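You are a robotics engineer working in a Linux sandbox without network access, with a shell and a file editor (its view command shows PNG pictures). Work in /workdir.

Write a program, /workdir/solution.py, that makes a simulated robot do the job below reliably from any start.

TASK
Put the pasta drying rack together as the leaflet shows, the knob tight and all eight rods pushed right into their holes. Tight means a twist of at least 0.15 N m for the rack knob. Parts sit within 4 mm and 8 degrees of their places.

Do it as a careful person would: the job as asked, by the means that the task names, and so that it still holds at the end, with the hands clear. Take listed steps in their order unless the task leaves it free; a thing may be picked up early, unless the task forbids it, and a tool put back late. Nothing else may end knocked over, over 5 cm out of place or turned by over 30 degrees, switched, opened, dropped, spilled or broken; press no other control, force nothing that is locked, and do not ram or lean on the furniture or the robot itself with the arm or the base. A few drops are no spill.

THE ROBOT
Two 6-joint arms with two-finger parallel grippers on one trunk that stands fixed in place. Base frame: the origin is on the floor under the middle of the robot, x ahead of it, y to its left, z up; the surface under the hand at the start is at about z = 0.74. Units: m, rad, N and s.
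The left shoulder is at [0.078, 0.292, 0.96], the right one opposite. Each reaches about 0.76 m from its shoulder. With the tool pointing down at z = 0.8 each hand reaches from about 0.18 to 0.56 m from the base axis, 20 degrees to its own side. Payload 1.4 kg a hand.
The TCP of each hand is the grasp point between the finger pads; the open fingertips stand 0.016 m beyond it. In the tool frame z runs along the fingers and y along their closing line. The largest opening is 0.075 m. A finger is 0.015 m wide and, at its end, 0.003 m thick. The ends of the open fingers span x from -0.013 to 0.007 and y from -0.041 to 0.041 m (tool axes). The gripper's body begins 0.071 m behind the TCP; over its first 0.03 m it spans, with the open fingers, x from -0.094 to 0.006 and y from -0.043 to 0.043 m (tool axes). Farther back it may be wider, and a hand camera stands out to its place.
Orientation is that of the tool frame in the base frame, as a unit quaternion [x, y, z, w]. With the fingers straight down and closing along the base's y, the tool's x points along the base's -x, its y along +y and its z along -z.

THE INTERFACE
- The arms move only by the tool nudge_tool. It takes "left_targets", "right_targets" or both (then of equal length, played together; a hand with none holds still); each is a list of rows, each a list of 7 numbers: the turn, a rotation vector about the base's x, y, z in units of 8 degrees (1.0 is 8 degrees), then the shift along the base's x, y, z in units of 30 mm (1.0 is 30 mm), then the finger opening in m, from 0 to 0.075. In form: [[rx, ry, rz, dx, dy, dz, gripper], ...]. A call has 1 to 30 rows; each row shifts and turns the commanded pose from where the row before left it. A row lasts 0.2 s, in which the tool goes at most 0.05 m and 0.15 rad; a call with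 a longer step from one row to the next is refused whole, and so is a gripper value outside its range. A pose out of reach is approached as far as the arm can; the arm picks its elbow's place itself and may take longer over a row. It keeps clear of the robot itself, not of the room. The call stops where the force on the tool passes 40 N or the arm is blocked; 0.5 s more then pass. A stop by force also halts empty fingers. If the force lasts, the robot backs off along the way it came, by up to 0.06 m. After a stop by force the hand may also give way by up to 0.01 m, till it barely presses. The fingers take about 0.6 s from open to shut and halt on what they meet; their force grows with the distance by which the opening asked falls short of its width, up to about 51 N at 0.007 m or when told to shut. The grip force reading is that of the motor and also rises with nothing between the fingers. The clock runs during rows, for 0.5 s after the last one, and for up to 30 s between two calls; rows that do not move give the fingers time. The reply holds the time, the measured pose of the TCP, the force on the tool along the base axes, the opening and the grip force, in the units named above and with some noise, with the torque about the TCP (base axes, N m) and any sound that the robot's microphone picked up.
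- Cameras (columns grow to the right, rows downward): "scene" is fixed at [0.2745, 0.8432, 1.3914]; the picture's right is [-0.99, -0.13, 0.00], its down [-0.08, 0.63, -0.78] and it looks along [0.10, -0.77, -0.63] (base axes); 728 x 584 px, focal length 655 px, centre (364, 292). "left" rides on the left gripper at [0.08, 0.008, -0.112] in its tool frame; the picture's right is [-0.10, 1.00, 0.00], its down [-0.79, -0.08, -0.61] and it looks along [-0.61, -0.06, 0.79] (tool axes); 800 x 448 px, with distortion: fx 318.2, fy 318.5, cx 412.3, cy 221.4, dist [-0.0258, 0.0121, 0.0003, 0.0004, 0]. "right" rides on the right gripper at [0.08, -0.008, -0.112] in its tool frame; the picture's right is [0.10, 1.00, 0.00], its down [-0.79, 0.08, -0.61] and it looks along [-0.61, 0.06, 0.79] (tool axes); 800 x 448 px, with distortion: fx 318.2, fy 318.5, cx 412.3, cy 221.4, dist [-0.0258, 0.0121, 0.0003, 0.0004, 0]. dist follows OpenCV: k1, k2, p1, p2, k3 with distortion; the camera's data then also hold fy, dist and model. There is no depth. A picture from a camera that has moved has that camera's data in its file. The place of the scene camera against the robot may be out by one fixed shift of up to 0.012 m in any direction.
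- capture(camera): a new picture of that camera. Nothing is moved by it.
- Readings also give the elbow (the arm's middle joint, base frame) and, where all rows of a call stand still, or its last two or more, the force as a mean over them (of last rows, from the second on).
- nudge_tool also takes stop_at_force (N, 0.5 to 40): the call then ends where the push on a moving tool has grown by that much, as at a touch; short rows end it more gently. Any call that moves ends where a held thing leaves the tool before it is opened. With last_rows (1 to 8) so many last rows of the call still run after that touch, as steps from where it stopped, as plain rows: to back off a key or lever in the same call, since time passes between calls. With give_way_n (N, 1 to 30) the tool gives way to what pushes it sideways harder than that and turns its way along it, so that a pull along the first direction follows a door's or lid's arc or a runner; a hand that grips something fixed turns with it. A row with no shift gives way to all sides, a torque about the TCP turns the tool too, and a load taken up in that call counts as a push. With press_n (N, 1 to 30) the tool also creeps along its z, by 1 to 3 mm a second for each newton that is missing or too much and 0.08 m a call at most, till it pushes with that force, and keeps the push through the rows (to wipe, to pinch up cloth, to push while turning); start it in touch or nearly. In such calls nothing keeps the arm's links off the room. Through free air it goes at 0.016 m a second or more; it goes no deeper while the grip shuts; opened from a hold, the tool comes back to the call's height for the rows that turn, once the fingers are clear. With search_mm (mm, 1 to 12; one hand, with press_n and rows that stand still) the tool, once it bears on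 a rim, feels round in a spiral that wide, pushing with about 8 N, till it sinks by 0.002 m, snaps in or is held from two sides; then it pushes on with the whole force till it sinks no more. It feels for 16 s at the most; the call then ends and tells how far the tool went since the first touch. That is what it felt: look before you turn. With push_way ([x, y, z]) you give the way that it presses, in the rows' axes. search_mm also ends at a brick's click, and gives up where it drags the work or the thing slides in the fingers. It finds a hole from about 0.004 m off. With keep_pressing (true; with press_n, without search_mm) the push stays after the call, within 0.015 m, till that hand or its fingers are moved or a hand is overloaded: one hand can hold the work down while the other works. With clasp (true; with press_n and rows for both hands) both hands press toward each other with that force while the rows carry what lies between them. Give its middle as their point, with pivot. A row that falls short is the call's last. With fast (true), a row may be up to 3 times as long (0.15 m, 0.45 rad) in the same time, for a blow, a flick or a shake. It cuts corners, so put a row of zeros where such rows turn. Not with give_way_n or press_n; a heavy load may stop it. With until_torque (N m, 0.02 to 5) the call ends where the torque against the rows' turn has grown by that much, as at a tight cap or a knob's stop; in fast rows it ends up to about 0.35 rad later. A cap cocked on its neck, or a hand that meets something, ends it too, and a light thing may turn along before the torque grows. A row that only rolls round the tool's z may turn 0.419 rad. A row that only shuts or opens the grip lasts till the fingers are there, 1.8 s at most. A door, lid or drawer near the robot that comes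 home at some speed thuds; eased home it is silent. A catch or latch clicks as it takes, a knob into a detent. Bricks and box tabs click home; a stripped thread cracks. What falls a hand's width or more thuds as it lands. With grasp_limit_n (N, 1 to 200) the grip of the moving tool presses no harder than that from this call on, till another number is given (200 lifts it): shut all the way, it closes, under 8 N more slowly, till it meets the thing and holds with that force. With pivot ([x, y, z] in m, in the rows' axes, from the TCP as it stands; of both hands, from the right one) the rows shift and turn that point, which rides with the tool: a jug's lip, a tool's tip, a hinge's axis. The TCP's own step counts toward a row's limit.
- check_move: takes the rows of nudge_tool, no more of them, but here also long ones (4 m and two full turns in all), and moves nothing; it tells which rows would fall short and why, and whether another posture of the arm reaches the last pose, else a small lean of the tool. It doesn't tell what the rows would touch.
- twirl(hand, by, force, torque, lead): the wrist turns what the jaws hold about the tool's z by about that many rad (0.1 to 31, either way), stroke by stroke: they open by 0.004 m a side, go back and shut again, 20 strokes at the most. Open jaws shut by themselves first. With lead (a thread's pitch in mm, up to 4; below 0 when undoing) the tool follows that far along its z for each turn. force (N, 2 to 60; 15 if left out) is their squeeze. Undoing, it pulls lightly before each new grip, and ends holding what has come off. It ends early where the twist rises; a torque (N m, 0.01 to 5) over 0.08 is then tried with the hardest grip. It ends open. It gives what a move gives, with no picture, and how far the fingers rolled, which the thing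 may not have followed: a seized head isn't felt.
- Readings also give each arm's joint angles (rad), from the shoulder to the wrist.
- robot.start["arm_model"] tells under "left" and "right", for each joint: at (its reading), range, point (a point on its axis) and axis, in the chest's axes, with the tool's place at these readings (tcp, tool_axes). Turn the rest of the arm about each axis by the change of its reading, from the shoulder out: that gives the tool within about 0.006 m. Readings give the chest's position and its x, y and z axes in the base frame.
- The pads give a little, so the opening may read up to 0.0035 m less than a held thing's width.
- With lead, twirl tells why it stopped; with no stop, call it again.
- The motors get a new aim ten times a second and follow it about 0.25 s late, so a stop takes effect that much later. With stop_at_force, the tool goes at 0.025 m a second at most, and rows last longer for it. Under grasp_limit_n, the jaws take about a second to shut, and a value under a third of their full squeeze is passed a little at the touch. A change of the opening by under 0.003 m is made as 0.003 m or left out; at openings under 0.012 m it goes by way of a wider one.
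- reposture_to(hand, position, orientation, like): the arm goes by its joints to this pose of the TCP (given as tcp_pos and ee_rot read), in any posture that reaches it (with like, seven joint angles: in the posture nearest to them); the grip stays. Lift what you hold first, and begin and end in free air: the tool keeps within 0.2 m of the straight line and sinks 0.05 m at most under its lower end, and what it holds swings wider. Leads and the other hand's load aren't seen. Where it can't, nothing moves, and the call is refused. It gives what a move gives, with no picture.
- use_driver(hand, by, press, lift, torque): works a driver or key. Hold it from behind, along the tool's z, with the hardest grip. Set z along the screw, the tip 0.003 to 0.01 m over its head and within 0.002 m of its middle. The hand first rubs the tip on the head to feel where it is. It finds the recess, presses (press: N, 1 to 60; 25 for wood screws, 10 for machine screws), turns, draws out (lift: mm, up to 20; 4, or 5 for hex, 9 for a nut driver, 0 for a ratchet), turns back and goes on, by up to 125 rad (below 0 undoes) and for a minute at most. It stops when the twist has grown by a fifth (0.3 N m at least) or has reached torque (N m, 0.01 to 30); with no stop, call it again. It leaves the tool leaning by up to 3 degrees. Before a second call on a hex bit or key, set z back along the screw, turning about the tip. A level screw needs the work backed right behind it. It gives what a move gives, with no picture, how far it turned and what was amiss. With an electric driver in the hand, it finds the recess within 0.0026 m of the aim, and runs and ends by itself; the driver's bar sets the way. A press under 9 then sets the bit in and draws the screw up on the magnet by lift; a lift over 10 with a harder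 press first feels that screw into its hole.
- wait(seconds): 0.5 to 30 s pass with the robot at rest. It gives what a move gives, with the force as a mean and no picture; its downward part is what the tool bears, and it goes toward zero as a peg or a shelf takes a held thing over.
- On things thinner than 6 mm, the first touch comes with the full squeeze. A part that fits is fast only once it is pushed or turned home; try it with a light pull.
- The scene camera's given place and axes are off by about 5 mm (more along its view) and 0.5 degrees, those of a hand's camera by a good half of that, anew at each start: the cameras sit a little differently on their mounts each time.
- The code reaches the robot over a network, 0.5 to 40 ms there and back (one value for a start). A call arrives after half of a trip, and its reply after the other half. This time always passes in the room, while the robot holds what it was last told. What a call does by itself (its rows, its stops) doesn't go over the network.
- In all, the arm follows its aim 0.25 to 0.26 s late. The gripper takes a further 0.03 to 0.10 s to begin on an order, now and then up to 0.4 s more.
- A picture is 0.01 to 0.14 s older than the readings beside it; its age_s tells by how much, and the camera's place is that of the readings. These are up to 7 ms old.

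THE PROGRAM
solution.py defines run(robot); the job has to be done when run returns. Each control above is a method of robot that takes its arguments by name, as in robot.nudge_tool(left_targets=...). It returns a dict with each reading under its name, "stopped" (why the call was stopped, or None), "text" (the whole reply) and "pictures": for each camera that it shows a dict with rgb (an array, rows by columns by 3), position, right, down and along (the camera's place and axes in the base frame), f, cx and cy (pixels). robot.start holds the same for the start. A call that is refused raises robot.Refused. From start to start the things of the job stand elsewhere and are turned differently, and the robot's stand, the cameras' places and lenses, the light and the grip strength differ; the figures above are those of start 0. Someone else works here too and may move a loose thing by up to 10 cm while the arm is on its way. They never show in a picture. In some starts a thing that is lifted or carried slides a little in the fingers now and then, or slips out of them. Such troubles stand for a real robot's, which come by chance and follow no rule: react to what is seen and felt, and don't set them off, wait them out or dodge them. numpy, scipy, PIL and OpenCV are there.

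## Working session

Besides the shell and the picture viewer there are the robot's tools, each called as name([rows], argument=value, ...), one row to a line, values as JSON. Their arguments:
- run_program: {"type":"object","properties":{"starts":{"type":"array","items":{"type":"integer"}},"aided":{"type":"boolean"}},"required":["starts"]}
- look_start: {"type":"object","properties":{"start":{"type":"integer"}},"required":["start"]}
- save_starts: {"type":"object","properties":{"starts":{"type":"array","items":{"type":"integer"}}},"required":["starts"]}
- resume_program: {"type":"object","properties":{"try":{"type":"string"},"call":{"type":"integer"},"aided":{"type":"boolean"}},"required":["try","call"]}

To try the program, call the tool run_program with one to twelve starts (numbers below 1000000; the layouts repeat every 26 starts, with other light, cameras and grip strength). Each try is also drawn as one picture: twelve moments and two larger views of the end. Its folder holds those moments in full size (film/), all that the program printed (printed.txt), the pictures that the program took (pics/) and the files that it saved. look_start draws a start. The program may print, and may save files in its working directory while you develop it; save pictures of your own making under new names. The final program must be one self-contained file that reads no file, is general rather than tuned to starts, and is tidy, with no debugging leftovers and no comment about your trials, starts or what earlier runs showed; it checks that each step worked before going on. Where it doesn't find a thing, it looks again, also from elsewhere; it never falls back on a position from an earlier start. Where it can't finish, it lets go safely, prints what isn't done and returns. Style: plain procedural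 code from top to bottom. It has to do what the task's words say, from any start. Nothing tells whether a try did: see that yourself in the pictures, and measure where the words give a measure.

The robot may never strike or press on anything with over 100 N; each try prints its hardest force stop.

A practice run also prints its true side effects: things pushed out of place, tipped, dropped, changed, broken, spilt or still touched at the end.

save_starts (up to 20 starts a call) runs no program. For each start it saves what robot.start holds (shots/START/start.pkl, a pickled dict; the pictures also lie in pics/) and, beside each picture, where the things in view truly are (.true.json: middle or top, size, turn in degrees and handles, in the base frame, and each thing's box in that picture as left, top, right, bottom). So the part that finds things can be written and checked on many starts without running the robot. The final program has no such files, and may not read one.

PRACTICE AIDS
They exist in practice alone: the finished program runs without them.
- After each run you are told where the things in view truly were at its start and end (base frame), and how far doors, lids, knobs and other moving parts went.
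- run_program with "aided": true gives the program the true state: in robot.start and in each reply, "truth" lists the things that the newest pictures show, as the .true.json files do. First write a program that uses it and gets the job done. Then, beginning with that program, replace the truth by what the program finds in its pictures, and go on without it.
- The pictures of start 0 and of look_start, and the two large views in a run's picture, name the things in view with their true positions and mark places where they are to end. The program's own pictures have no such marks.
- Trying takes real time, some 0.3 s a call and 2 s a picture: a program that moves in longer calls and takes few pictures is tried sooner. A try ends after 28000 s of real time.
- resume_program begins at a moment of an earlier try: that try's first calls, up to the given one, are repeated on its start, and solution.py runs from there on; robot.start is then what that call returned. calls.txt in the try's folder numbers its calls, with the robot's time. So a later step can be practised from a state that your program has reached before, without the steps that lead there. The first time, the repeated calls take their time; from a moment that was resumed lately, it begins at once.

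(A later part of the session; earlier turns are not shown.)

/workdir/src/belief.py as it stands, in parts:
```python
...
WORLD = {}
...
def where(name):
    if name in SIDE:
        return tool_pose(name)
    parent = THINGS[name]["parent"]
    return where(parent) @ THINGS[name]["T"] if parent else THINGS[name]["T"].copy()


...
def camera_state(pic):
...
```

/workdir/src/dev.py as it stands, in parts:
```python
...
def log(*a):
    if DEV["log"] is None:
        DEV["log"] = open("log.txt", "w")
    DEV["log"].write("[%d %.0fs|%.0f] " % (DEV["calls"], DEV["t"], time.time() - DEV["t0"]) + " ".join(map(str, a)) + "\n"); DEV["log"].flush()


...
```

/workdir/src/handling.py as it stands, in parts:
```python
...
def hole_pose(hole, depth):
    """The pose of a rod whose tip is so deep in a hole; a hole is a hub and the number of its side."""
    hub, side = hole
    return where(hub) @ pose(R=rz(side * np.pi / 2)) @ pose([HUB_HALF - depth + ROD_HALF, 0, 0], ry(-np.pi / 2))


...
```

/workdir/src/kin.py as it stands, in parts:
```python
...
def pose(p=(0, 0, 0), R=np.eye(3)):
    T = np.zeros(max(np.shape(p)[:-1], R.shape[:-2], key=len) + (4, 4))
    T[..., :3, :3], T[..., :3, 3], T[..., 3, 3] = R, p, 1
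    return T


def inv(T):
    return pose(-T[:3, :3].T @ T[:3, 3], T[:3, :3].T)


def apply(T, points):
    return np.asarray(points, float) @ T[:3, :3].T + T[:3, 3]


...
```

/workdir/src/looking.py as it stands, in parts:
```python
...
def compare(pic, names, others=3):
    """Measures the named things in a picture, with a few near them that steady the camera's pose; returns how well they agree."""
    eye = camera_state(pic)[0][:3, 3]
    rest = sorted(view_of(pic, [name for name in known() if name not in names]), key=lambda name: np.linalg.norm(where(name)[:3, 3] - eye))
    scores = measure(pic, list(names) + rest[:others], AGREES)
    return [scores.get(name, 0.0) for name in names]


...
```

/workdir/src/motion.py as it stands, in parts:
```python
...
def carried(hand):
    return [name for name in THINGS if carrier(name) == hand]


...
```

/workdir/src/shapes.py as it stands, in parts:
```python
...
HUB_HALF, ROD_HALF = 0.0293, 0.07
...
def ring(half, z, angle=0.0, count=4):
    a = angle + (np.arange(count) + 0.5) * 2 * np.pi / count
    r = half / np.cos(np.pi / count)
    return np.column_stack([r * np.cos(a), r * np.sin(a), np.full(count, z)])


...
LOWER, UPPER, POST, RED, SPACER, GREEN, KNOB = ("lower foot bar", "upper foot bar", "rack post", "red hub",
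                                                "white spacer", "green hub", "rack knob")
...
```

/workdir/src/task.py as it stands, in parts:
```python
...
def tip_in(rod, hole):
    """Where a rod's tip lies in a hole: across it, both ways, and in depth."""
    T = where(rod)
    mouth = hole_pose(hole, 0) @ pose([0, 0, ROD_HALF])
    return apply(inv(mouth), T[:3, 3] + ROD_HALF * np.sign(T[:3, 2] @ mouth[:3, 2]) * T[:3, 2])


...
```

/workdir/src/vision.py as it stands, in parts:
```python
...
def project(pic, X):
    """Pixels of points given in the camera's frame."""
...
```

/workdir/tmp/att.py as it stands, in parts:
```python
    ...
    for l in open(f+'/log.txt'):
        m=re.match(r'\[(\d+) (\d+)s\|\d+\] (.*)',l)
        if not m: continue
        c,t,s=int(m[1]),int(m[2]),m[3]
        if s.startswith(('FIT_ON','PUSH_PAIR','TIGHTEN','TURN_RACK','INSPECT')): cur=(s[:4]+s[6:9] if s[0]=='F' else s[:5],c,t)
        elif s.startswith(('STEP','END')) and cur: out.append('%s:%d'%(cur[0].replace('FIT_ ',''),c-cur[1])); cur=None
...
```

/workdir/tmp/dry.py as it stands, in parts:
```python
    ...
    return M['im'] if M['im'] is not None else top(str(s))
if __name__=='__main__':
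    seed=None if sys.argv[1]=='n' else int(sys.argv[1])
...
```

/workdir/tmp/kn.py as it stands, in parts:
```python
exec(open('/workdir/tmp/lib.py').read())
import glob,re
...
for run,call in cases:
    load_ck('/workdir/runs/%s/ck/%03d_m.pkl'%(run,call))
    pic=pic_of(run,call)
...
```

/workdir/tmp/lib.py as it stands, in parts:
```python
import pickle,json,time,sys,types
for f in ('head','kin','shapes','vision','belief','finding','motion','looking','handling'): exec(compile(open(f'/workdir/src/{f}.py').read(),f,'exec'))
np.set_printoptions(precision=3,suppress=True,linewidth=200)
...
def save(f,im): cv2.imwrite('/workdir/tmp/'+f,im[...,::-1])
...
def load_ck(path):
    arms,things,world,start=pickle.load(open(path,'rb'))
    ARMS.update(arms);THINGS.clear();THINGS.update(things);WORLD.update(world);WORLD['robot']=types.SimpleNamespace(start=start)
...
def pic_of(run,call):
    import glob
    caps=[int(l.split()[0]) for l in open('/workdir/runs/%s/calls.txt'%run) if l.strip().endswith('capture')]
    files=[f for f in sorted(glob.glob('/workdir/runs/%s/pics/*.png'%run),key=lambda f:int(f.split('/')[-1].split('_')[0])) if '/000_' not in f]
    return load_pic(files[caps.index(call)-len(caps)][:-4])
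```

```bash
cd /workdir; cat src/shapes.py
```

```text
# ---------------------------------------------------------------- shapes of the parts

TABLE = 0.74
HUB_HALF, ROD_HALF = 0.0293, 0.07
POST_SHOULDER, POST_COLLAR, POST_NECK, POST_HEAD, POST_END = -0.1077, 0.0419, 0.0985, 0.1227, 0.135


def solid(corners):
    """The half-spaces of a convex body, repeated to a fixed count."""
    planes = ConvexHull(np.array(corners, float)).equations
    return np.resize(planes[np.unique(planes.round(5) + 0.0, axis=0, return_index=True)[1]], (10, 4))


def ring(half, z, angle=0.0, count=4):
    a = angle + (np.arange(count) + 0.5) * 2 * np.pi / count
    r = half / np.cos(np.pi / count)
    return np.column_stack([r * np.cos(a), r * np.sin(a), np.full(count, z)])


def new_shape(colour, boxes):
    return {"colour": colour, "boxes": np.array(boxes, float), "edges": [], "solids": [], "lathe": []}


def add_edge(shape, a, b, normal_1, normal_2):
    a, b = np.array(a, float), np.array(b, float)
    count = max(1, int(np.linalg.norm(b - a) / 0.0035))
    for i in range(count):
        shape["edges"].append(np.concatenate([a + (b - a) * (i + 1) / (count + 1), unit(b - a), unit(normal_1), unit(normal_2)]))


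def add_rim(shape, corners, face, bevel=0.0, hole=False):
    """The edges round a flat face, or round a hole in it."""
    for a, b in zip(corners, np.roll(corners, -1, 0)):
        add_edge(shape, a, b, face, face if hole else unit((a + b) / 2 - corners.mean(0)) + bevel * face)


def add_block(shape, half, bottom, top, angle=0.0, ends=(True, True)):
    low, high = ring(half, bottom, angle), ring(half, top, angle)
    shape["solids"].append(solid(np.vstack([low, high])))
    for i in range(4):
        R = rz(angle + i * np.pi / 2)
        add_edge(shape, low[i], high[i], R[:, 0], R[:, 1])
    if ends[0]:
        add_rim(shape, low, -UP)
    if ends[1]:
        add_rim(shape, high, UP)


def add_lathe(shape, profile):
    """A turned surface, from (radius, height) pairs that run upwards."""
    for (r0, z0), (r1, z1) in zip(profile, profile[1:]):
        count = max(1, int(np.hypot(r1 - r0, z1 - z0) / 0.003))
        for f in (np.arange(count) + 0.5) / count:
            shape["lathe"].append([r0 + f * (r1 - r0), z0 + f * (z1 - z0), *unit([z1 - z0, r0 - r1])])


def finished(shape):
    shape["edges"] = np.reshape(shape["edges"], (-1, 12))
    shape["lathe"] = np.reshape(shape["lathe"], (-1, 4))
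    shape["solids"] = np.array(shape["solids"])
    balls = []
    for box in shape["boxes"]:
        radius = box[3:].min()
        spans = [np.linspace(radius - h, h - radius, int(np.ceil(h / radius * 1.2 - 0.3))) for h in box[3:]]
        balls += [[box[0] + x, box[1] + y, box[2] + z, radius] for x in spans[0] for y in spans[1] for z in spans[2]]
    shape["balls"] = np.array(balls)
    return shape


def hub_shape(colour, bore):
    shape = new_shape(colour, [[0, 0, 0, HUB_HALF, HUB_HALF, 0.012]])
    add_block(shape, HUB_HALF, -0.012, 0.012)
    for s in (-1, 1):
        add_rim(shape, ring(bore, s * 0.012), s * UP, hole=True)
    for k in range(4):
        R = rz(k * np.pi / 2) @ ry(np.pi / 2)
        add_rim(shape, ring(0.0062, HUB_HALF, count=12) @ R.T, R[:, 2], hole=True)
    return finished(shape)


def spacer_shape():
    shape = new_shape("white", [[0, 0, 0, 0.014, 0.014, 0.017]])
    add_block(shape, 0.014, -0.017, 0.017)
    for s in (-1, 1):
        add_rim(shape, ring(0.0086, s * 0.017), s * UP, hole=True)
    return finished(shape)


def knob_shape():
    shape = new_shape("brown", [[0, 0, 0, 0.016, 0.016, 0.016]])
    add_lathe(shape, [(0.014, z) for z in np.linspace(-0.016, -0.002, 8)])
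    add_lathe(shape, [(0.016 * np.cos(a) ** 0.8, 0.0055 + 0.0105 * np.sign(a) * np.abs(np.sin(a)) ** 0.8) for a in np.linspace(-0.3, 1.5, 14)])
    add_rim(shape, ring(0.014, -0.016, count=32), -UP)
    shape["solids"].append(solid(np.vstack([ring(0.0125, -0.016, count=8), ring(0.0125, 0.011, count=8)])))
    return finished(shape)


def bar_shape(notch_up):
    shape = new_shape("wood", [[0, 0, 0, 0.12, 0.02, 0.014]])
    w, h, n, c = 0.02, 0.014, 0.0203, 0.002
    arm = [(0.07, h), (0.12, -0.002), (0.12, -h)]
    half = [(n, 0), (n, h - c), (n + c, h)] + arm if notch_up else arm + [(n + c, -h), (n, c - h), (n, 0)]
    profile = np.array(half + [(-x, z) for x, z in half[::-1]])
    ahead = np.roll(profile, -1, 0)
    normals = [unit([a[1] - b[1], 0, b[0] - a[0]]) for a, b in zip(profile, ahead)]
    for i, (a, b) in enumerate(zip(profile, ahead)):
        for s in (-1, 1):
            add_edge(shape, (a[0], s * w, a[1]), (b[0], s * w, b[1]), normals[i], (0, s, 0))
        if abs(a[0]) != 0.07:
            add_edge(shape, (a[0], -w, a[1]), (a[0], w, a[1]), normals[i], normals[i - 1])
    far = -h if notch_up else h
    for s in (-1, 1):
        shape["solids"].append(solid([(s * x, y, z) for x, z in half + [(n, far)] for y in (-w, w)]))
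    shape["solids"].append(solid([(x, y, z) for x in (-n - c, n + c) for y in (-w, w) for z in (0, far)]))
    add_rim(shape, ring(0.0083, 0 if notch_up else h), UP, hole=True)
    return finished(shape)


def post_shape():
    shape = new_shape("wood", [[0, 0, -0.0328, 0.013, 0.013, 0.0745], [0, 0, 0, 0.008, 0.008, POST_END]])
    add_block(shape, 0.008, 0.002 - POST_END, POST_SHOULDER, ends=(True, False))
    add_rim(shape, ring(0.006, -POST_END), -UP, bevel=1.0)
    add_block(shape, 0.013, POST_SHOULDER, POST_COLLAR)
    add_block(shape, 0.008, POST_COLLAR, POST_NECK, ends=(False, True))
    add_block(shape, 0.0055, POST_NECK, POST_HEAD, np.pi / 4, ends=(False, True))
    return finished(shape)


def rod_shape():
    """A rod along its own z."""
    shape = new_shape("wood", [[0, 0, 0, 0.005, 0.005, ROD_HALF]])
    r, c = 0.005, 0.0016
    add_lathe(shape, [(r, c - ROD_HALF), (r, ROD_HALF - c)])
    for s in (-1, 1):
        add_rim(shape, ring(r - c, s * ROD_HALF, count=10), s * UP, bevel=1.0)
        corners = ring(r, s * (ROD_HALF - c), count=10)
        for a, b in zip(corners, np.roll(corners, 1, 0)):
            out = unit((a + b) * [1, 1, 0])
            add_edge(shape, a, b, out, out + s * UP)
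    shape["solids"].append(solid(np.vstack([ring(0.0043, c - ROD_HALF, count=8), ring(0.0043, ROD_HALF - c, count=8)])))
    return finished(shape)


@lru_cache(maxsize=None)
def gripper_solids(width):
    """What the fingers and the gripper's body can hide, in the tool frame."""
    finger = [(-0.007, 0, 0.016), (0.006, 0, 0.016), (-0.007, 0.003, 0.016), (0.006, 0.003, 0.016),
              (0.007, 0, -0.068), (-0.074, 0, -0.068), (0.007, 0.03, -0.068), (-0.074, 0.03, -0.068)]
    bodies = [solid([(x, s * (width / 2 + y), z) for x, y, z in finger]) for s in (-1, 1)]
    return np.array(bodies + [solid([(x, y, z) for x in (-0.096, 0.007) for y in (-0.046, 0.046) for z in (-0.062, -0.105)])])


LOWER, UPPER, POST, RED, SPACER, GREEN, KNOB = ("lower foot bar", "upper foot bar", "rack post", "red hub",
                                                "white spacer", "green hub", "rack knob")
RODS = ["drying rod %d" % (i + 1) for i in range(8)]
SHAPES = {LOWER: bar_shape(True), UPPER: bar_shape(False), POST: post_shape(), RED: hub_shape("red", 0.0083),
          SPACER: spacer_shape(), GREEN: hub_shape("green", 0.0059), KNOB: knob_shape(), **dict.fromkeys(RODS, rod_shape())}
```

```bash
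cd /workdir; cat src/motion.py
```

```text
# ---------------------------------------------------------------- moving soft, rubbing joints

FRICTION = np.array([4.0, 11.0, 7.5, 5.5, 6.0, 4.7]) * 1e-3
JOINT_STEP = np.array([0.12, 0.14, 0.16, 0.14, 0.15, 0.2])
LEVER = np.array([0.55, 0.6, 0.45, 0.3, 0.2, 0.15])
MASS = {LOWER: 0.14, UPPER: 0.14, POST: 0.08, RED: 0.05, GREEN: 0.05, SPACER: 0.015, KNOB: 0.015}
AIM_LOST = np.diag([0.015] * 3 + [0.05] * 3) ** 2
ARMS_APART = 0.02
OPEN = 0.075


class Setback(Exception):
    """A step did not go as planned."""


def read_joints(reply, hand):
    """The joint readings, sharpened with the more finely given place of the TCP."""
    q = np.delete(np.array(reply[hand + "_joint angles"], float), 2)
    J = jacobian(hand, q)[:3]
    return q + J.T @ np.linalg.solve(J @ J.T + 0.06 * np.eye(3), reply[hand + "_tcp_pos"] - forward(hand, q)[:3, 3])


def begin(robot):
    start = robot.start
    WORLD.update({"robot": robot, "P": np.zeros((SIZE, SIZE)), "table tint": {}, "rests": [], "leaflet": None, "table": (0, -1, 1), "site": None,
                  "rack": [], "tight": False, "pair": {}, "chosen": {}, "holes": {}, "home": set(), "inspected": False,
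                  "failures": 0, "chance": np.random.default_rng(1)})
    THINGS.clear()
    for hand in SIDE:
        q = read_joints(start, hand)
        ARMS[hand] = {"q": q, "aim": forward(hand, q), "errors": ARM_ERRORS.copy(), "way": np.zeros(6), "load": np.zeros(6), "push": np.zeros(6),
                      "friction": FRICTION.copy(), "droop": np.zeros(6),
                      "lag doubt": np.diag(np.concatenate([0.25 * FRICTION, np.full(6, 0.002), np.full(6, 0.004)]) ** 2),
                      "width": start[hand + "_grip_width"], "opening": OPEN,
                      "mount": inv(forward(hand, q)) @ stated_pose(start["pictures"][hand])}
        WORLD["P"][SLOT[hand], SLOT[hand]] = arm_doubt(hand)
    put("scene", stated_pose(start["pictures"]["scene"]), [0.008] * 3 + [0.008] * 3)


def ask(control, **arguments):
    """Calls one of the robot's controls and takes in the readings of its reply."""
    reply = getattr(WORLD["robot"], control)(**arguments)
    for hand in SIDE:
        note_joints(hand, read_joints(reply, hand))
        ARMS[hand]["width"] = reply[hand + "_grip_width"]
    return reply


def carried(hand):
    return [name for name in THINGS if carrier(name) == hand]


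def load_torque(hand, q, push):
    """The torque on the joints from what the hand carries, and from its push on the world: a force and a moment at the TCP."""
    torque = -jacobian(hand, q).T @ push
    for name in carried(hand):
        if THINGS[name]["parent"] == hand:
            torque -= 9.81 * MASS.get(name, 0.007) * jacobian(hand, q, THINGS[name]["T"][:3, 3])[2]
    return torque


def play(aims, **options):
    """Sends each hand's commanded poses, a row each; returns the last reply."""
    count = max(len(poses) for poses in aims.values())
    rows = {}
    for hand, poses in aims.items():
        poses = [ARMS[hand]["aim"]] + poses + poses[-1:] * (count - len(poses))
        rows[hand] = [np.roll(step_between(A, B), 3) / np.repeat([np.radians(8), 0.03], 3) for A, B in zip(poses, poses[1:])]
    pieces = [int(max(max(np.linalg.norm(r[i][:3]) / 1.07, np.linalg.norm(r[i][3:]) / 1.66) for r in rows.values())) + 1 for i in range(count)]
    rows = {hand: [[*map(float, row / n), ARMS[hand]["opening"]] for row, n in zip(rows[hand], pieces) for _ in range(n)] for hand in rows}
    for first in range(0, sum(pieces), 30):
        reply = ask("nudge_tool", **{hand + "_targets": rows[hand][first:first + 30] for hand in rows}, **options)
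        if "out of reach" in reply["text"]:
            reply["stopped"] = reply["stopped"] or "an arm fell short"
        if reply["stopped"]:
            for hand in SIDE:
                lose_aim(hand)
            return reply
    for hand in aims:
        ARMS[hand]["aim"] = aims[hand][-1]
    return reply


def lose_aim(hand):
    """After the robot has set the commanded pose by itself, it is taken to lie where the tool is."""
    ARMS[hand]["aim"] = forward(hand, ARMS[hand]["q"])
    ARMS[hand]["lag doubt"][12:, 12:] += AIM_LOST


def joint_lag(hand):
    """How far each joint is commanded beyond where it is."""
    arm = ARMS[hand]
    return np.linalg.solve(jacobian(hand, true_joints(hand)), step_between(forward(hand, arm["q"]), arm["aim"]))


def pull_on(hand):
    """How far each joint is pulled towards slipping, from -1 to 1."""
    arm = ARMS[hand]
    return np.clip((joint_lag(hand) - arm["droop"] + load_torque(hand, true_joints(hand), arm["push"]) / STIFFNESS) / arm["friction"], -1, 1)


def leading_aims(hand, Q, push):
    """Commanded poses that lead the wanted joint angles by droop, load and friction, while the push changes to a new one.

    Also gives how each joint is last pulled."""
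    arm, last, pull, aims = ARMS[hand], true_joints(hand), pull_on(hand), []
    for q, reading, wrench in zip(Q, readings_for(hand, Q), np.linspace(arm["push"], push, len(Q) + 1)[1:]):
        pull = np.clip(pull + (q - last) / 0.001, -1, 1)
        lead = arm["droop"] + arm["friction"] * pull - load_torque(hand, q, wrench) / STIFFNESS
        aims.append(displaced(forward(hand, reading), jacobian(hand, q) @ lead))
        last = q
    return aims, pull


def learn_lag(hand, pull, steps):
    """Refines the joints' friction and droop, and the commanded pose itself, from where a move through free air has ended."""
    arm = ARMS[hand]
    way, P = np.abs(steps).sum(0), arm["lag doubt"]
    keep = np.repeat([1, np.exp(-way.sum()), 1], 6)
    fresh = np.concatenate([0.1 * FRICTION * min(way.sum(), 1), np.sqrt(1 - keep[6:12] ** 2) * [2, 3, 4, 4, 2, 2] * 1e-3, np.full(6, 1e-4)])
    P = P * np.outer(keep, keep) + np.diag(fresh ** 2)
    guess = keep * np.concatenate([arm["friction"], arm["droop"], np.zeros(6)])
    used = (np.abs(pull) == 1) & (way > 0.0015)
    J = jacobian(hand, true_joints(hand))
    H, weakest = np.hstack([np.diag(pull), np.eye(6), np.linalg.inv(J)])[used], np.linalg.svd(J)[2][-1, used]
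    noise = np.eye(len(H)) * (0.0013 + 0.04 * np.abs(steps[-2:]).max()) ** 2 + 0.007 ** 2 * np.outer(weakest, weakest)
    miss = (joint_lag(hand) + arm["load"] / STIFFNESS)[used] - H @ guess
    if miss @ np.linalg.solve(H @ P @ H.T + noise, miss) > 60:
        P[12:, 12:] += AIM_LOST
    gain = np.linalg.solve(H @ P @ H.T + noise, H @ P).T
    guess = guess + gain @ miss
    arm.update({"friction": np.clip(guess[:6], 0.4 * FRICTION, 2.2 * FRICTION), "droop": guess[6:12],
                "aim": displaced(arm["aim"], -guess[12:]), "lag doubt": P - gain @ H @ P})


def follow(paths, free=True, pushes=None, fingers_first=False, **options):
    """Leads each hand along rows of joint angles, at whose end it pushes as given. A stop that was not asked for is a setback."""
    starts = {hand: true_joints(hand) for hand in paths}
    pushes = pushes or dict.fromkeys(paths, np.zeros(6))
    led = {hand: leading_aims(hand, Q, pushes[hand]) for hand, Q in paths.items()}
    reply = play({hand: [ARMS[hand]["aim"]] * fingers_first + aims for hand, (aims, _) in led.items()}, **options)
    for hand, Q in paths.items():
        push = np.zeros(6) if reply["stopped"] else pushes[hand]
        ARMS[hand].update(push=push, load=load_torque(hand, ARMS[hand]["q"], push))
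        if free and not reply["stopped"]:
            learn_lag(hand, led[hand][1], np.diff([starts[hand], *Q], axis=0))
    if reply["stopped"] and not options:
        raise Setback("a move was stopped: %s" % reply["stopped"])
    return reply


def timed(hand, Q, pace=1.0):
    """Rows along a line of joint angles that start and end gently, and over which the joints' errors change slowly."""
    poses = forward(hand, Q)
    steps = np.array([step_between(A, B) for A, B in zip(poses, poses[1:])])
    effort = np.max([np.linalg.norm(steps[:, :3], axis=1) / 0.04, np.linalg.norm(steps[:, 3:], axis=1) / 0.125,
                     np.abs(np.diff(Q, axis=0) / JOINT_STEP).max(1)], 0) / pace
    effort = np.maximum(effort, np.abs(np.diff(Q - readings_for(hand, Q), axis=0)).max(1) / 0.014) + 1e-6
    along = np.concatenate([[0], np.cumsum(effort)])
    count = int(np.ceil(along[-1] + 1.4))
    steps = np.minimum(1, np.minimum(0.45 * np.arange(1, count + 1), 0.28 * np.arange(count, 0, -1)))
    return np.column_stack([np.interp(np.cumsum(steps) / steps.sum() * along[-1], along, column) for column in np.transpose(Q)])


def reached(hand, poses):
    """The joint angles for poses of the tool."""
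    Q, room = joints_for(hand, np.asarray(poses))
    if room.min() < 0.012:
        raise Setback("a pose lies out of the %s arm's reach" % hand)
    return Q


def rows_through(hand, poses, pace):
    return timed(hand, np.vstack([true_joints(hand), reached(hand, poses)]), pace)


def straight_rows(hand, T, pace):
    A = tool_pose(hand)
    step = step_between(A, T)
    count = int(np.linalg.norm(step / np.repeat([0.012, 0.08], 3))) + 1
    return rows_through(hand, [displaced(A, step * (i + 1) / count) for i in range(count)], pace)


def go_straight(hand, T, pace=0.5, free=True):
    return follow({hand: straight_rows(hand, T, pace)}, free)


def fine_step(hand, T, point, weights):
    """The joint step that best brings the tool to T, seeing that every joint that moves lands a little off, more so if it turns back.

    The point is in the tool frame; the weights turn its miss, and that of the tool's turn, into shares of what is allowed."""
    miss = weights @ step_between(tool_pose(hand) @ pose(point), T @ pose(point))
    J = weights @ jacobian(hand, true_joints(hand), point)
    best, pull = (miss @ miss, np.zeros(6)), pull_on(hand)
    for used in list(product((False, True), repeat=6))[1:]:
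        K, step = J[:, list(used)], np.zeros(6)
        step[list(used)] = np.linalg.solve(K.T @ K + 50 * np.eye(K.shape[1]), K.T @ miss)
        landing = np.multiply(used, 0.0008 + 0.08 * ARMS[hand]["friction"] * np.abs(np.sign(step) - pull))
        cost = np.sum((J @ step - miss) ** 2) + np.sum((J * landing) ** 2)
        if cost < best[0] and np.abs(step[list(used)]).min() > 0.002:
            best = (cost, step)
    return np.linalg.norm(miss), best[1]


def allowing(across, along, angle, way=UP):
    """Weights for a miss across and along a way, and for a miss in the turn."""
    return block_diag((np.eye(3) - np.outer(way, way)) / across + np.outer(way, way) / along, np.eye(3) / angle)


def settle(aims, tries=2):
    """Corrects each hand that is farther from its aim (pose, point, weights) than is allowed."""
    for _ in range(tries):
        steps = {hand: fine_step(hand, *aim) for hand, aim in aims.items()}
        paths = {hand: timed(hand, true_joints(hand) + [0 * step, step], 0.5) if miss > 12 else [true_joints(hand) + step]
                 for hand, (miss, step) in steps.items() if miss > 1 and step.any()}
        if paths:
            follow(paths)


def grip(hand, opening):
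    """Opens or shuts the fingers where they are."""
    ARMS[hand]["opening"] = opening
    play({hand: [ARMS[hand]["aim"]]})


# ---------------------------------------------------------------- keeping clear of things

def fixture_boxes():
    """The leaflet and the rods' rests, each a plate with two ridges."""
    boxes = [] if WORLD["leaflet"] is None else [(WORLD["leaflet"], np.array([0.055, 0.23, 0.16]))]
    for rest in WORLD["rests"]:
        boxes.append((rest @ pose([0, 0, 0.003]), np.array([0.06, 0.09, 0.003])))
        boxes += [(rest @ pose([x, 0, 0.01]), np.array([0.006, 0.088, 0.01])) for x in (-0.046, 0.046)]
    return boxes


def obstacles(skip=()):
    return [box for name in known() if name not in skip for box in part_boxes(name, where(name))] + fixture_boxes()


def balls_of(name, T):
    return np.column_stack([apply(T, SHAPES[name]["balls"][:, :3]), SHAPES[name]["balls"][:, 3]])


def load_balls(hand):
    return np.vstack([NO_BALLS] + [balls_of(name, inv(tool_pose(hand)) @ where(name)) for name in carried(hand)])


def arm_gaps(hand, centres, radii, other):
    """For each set of an arm's balls, the gap to the other arm at its rows of joint angles."""
    others, sizes = arm_balls(OTHER[hand], np.asarray(other), ARMS[OTHER[hand]]["width"])
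    apart = (cdist(centres.reshape(-1, 3), others.reshape(-1, 3)) - np.tile(sizes, len(others))).min(1)
    return (apart.reshape(len(centres), -1) - radii).min(1) - ARMS_APART


def gaps(hand, Q, width, boxes, extra=NO_BALLS, other=()):
    """For each set of joint angles, the least gap (up to 0.05 m) between the arm with extra balls and the table, the trunk,
    the boxes and the other arm at its rows of joint angles. The arm's bulk keeps farther off than the fingers do."""
    Q = np.asarray(Q)
    centres, radii = arm_balls(hand, Q.reshape(-1, 6), width, extra)
    radii = radii + np.where(radii > 0.0185, 0.005, 0)
    front = FINGER_BALLS + len(PALM) + len(extra) + 3
    gap = (np.minimum(box_distance(centres, boxes), centres[..., 2] - TABLE) - radii).min(1)
    gap = np.minimum(gap, (box_distance(centres[:, :front], TRUNK_BOXES) - radii[:front]).min(1))
    if len(other):
        gap = np.minimum(gap, arm_gaps(hand, centres, radii, other))
    return np.minimum(gap, 0.05).reshape(Q.shape[:-1])


def joint_line(vias):
    pieces = [np.linspace(a, b, int(np.abs(b - a) @ LEVER / 0.03) + 2)[1:] for a, b in zip(vias, vias[1:])]
    return np.vstack([vias[0]] + pieces)


def route(hand, goal, margin=0.03):
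    """A line of joint angles from where the arm is to the goal that keeps clear of everything."""
    start, chance = true_joints(hand), WORLD["chance"]
    around = max(ARMS[hand]["width"], ARMS[hand]["opening"]), obstacles(carried(hand)), load_balls(hand), [true_joints(OTHER[hand])]
    ends = gaps(hand, [start, goal], *around)
    low, high = np.minimum(LOW + [0.2, 0.2, 1.2, 0.2, 0.2, 0.2], np.minimum(start, goal)), np.maximum(HIGH - 0.2, np.maximum(start, goal))

    def shortfall(vias):
        Q = joint_line([start] + vias + [goal])
        tools = forward(hand, Q)[:, :3, 3]
        need = np.minimum(*[end - 0.002 + 0.25 * np.linalg.norm(tools - tools[i], axis=1) for i, end in ((0, ends[0]), (-1, ends[1]))])
        lack = np.minimum(need, margin) - gaps(hand, Q, *around)
        return 60 * max(lack.max(), 0) + 0.1 * np.abs(np.diff(Q, axis=0)).max(1).sum(), lack.max(), vias

    def raised(q, up, back):
        T = forward(hand, q)
        T = shifted(T, up * UP - back * unit((T[:3, 3] - arm_base(hand)) * [1, 1, 0]))
        return np.clip(solve_arm(hand, T)[0], low, high)

    best = shortfall([])
    for attempt in range(260):
        if best[1] <= 0 and (not best[2] or attempt >= 10) or best[1] < 0.3 * margin and attempt >= 100:
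            break
        if attempt < 10 or attempt % 3 == 0 or not best[2]:
            up, back = chance.uniform(0, 0.04 + 0.03 * min(attempt, 8), 2), chance.uniform(-0.02, 0.03 * min(attempt, 8), 2)
            f = chance.uniform(0, 0.4)
            vias = [raised(start + f * (goal - start), up[0], back[0]), raised(goal + f * (start - goal), up[1], back[1])]
        else:
            vias = [np.clip(q + chance.normal(0, chance.choice([0.06, 0.15, 0.4]), 6) * chance.integers(0, 2, 6), low, high) for q in best[2]]
        best = min(best, shortfall(vias), key=lambda b: b[0])
    if best[1] > 0.7 * margin:
        raise Setback("the %s arm finds no clear way" % hand)
    return joint_line([start] + best[2] + [goal])


def travel(hand, T):
    follow({hand: timed(hand, route(hand, reached(hand, T)))})


def back_off(hands, distance=0.05):
    """Draws the hands back along their fingers, as far as they can reach."""
    paths = {}
    for hand in hands:
        poses = np.array([backed(tool_pose(hand), d) for d in np.arange(distance, 0, -0.01)[::-1]])
        poses = poses[np.minimum.accumulate(joints_for(hand, poses)[1]) > 0.012]
        paths[hand] = rows_through(hand, poses, 0.5) if len(poses) else [true_joints(hand)]
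    follow(paths)


def stand_back(hand):
    T = pose([0.3, 0.42 * SIDE[hand], 1.0], tool_axes(0.2 * SIDE[hand], 0.25))
    if np.linalg.norm(tool_pose(hand)[:3, 3] - T[:3, 3]) > 0.03:
        travel(hand, T)
```

```bash
cd /workdir; cat > tmp/slit.py <<'E'
exec(open('/workdir/tmp/lib.py').read())
import glob,re,os
def pushes(run):
    out=[];cur=None
    for l in open('/workdir/runs/%s/log.txt'%run):
        m=re.match(r'\[(\d+) (\d+)s\|\d+\] (.*)',l)
        if not m: continue
        c,s=int(m[1]),m[3]
        if s.startswith('PUSH_PAIR'): cur=[]; out.append(cur)
        elif s.startswith(('STEP','END','GET_CLEAR')): cur=None
        elif cur is not None and re.match(r'  see (left|right) r\d',s): 
            if not cur or cur[-1][0]!=c: cur.append((c,s.split()[1]))
    return out
def tile(run,call,sc=4,R=36,marks=True):
    load_ck('/workdir/runs/%s/ck/%03d_m.pkl'%(run,call))
    pic=pic_of(run,call); hand=pic['camera']
    if not carried(hand): return None
    rod=carried(hand)[0]; hole=WORLD['pair'][hand]
    compare(pic,[rod,hole[0],POST])
    C=inv(camera_state(pic)[0]); mouth=hole_pose(hole,0)@pose([0,0,ROD_HALF])
    c=project(pic,apply(C,mouth[:3,3])); u,v=int(c[0]),int(c[1])-10
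    im=cv2.copyMakeBorder(pic['rgb'],R,R,R,R,0)[v:v+2*R,u:u+2*R]
    im=cv2.resize(im,None,fx=sc,fy=sc,interpolation=cv2.INTER_CUBIC)
    def dots(X,col):
        for a,b in project(pic,apply(C,X)):
            cv2.circle(im,(int(round(((a-u+R+.5)*sc-.5)*4)),int(round(((b-v+R+.5)*sc-.5)*4))),4,col,-1,cv2.LINE_AA,2)
    if marks:
        dots(apply(mouth,ring(0.0062,0,count=12)),(0,255,255))
        dots(apply(where(rod),ring(0.005,ROD_HALF-0.0016,count=12)),(0,0,255))
    cv2.putText(im,'%s %d %s'%(run[9:],call,hand[0]),(2,12),0,0.45,(255,255,0),1)
    cv2.putText(im,'%s'%(1e3*tip_in(rod,hole)).round(1),(2,2*R*sc-5),0,0.45,(255,255,0),1)
    return im
if __name__=='__main__':
    rows=[]
    for a in sys.argv[1:]:
        run,k=a.split(':'); P=pushes(run)[int(k)][:6]
        t=[tile(run,c) for c,h in P]; t=[x for x in t if x is not None]
        rows.append(np.hstack(t+[t[0]*0]*(6-len(t))))
    save('slit.png',np.vstack(rows))
E
OMP_NUM_THREADS=1 python3 tmp/slit.py 047_start50:1 047_start59:0 047_start35:1 047_start35:3 047_start57:0
```

```text
Traceback (most recent call last):
  File "/workdir/tmp/slit.py", line 37, in <module>
    t=[tile(run,c) for c,h in P]; t=[x for x in t if x is not None]
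       ~~~~^^^^^^^
  File "/workdir/tmp/slit.py", line 31, in tile
    cv2.putText(im,'%s'%(1e3*tip_in(rod,hole)).round(1),(2,2*R*sc-5),0,0.45,(255,255,0),1)
                             ^^^^^^
NameError: name 'tip_in' is not defined
```

View /workdir/tmp/slit.png

```text
The path /workdir/tmp/slit.png does not exist. Please provide a valid path.
```

```bash
cd /workdir; sed -i "s/'looking','handling'): exec/'looking','handling','task'): exec/" tmp/lib.py; OMP_NUM_THREADS=1 python3 tmp/slit.py 047_start50:1 047_start59:0 047_start35:1 047_start35:3 047_start57:0
```

```text
(no output)
```

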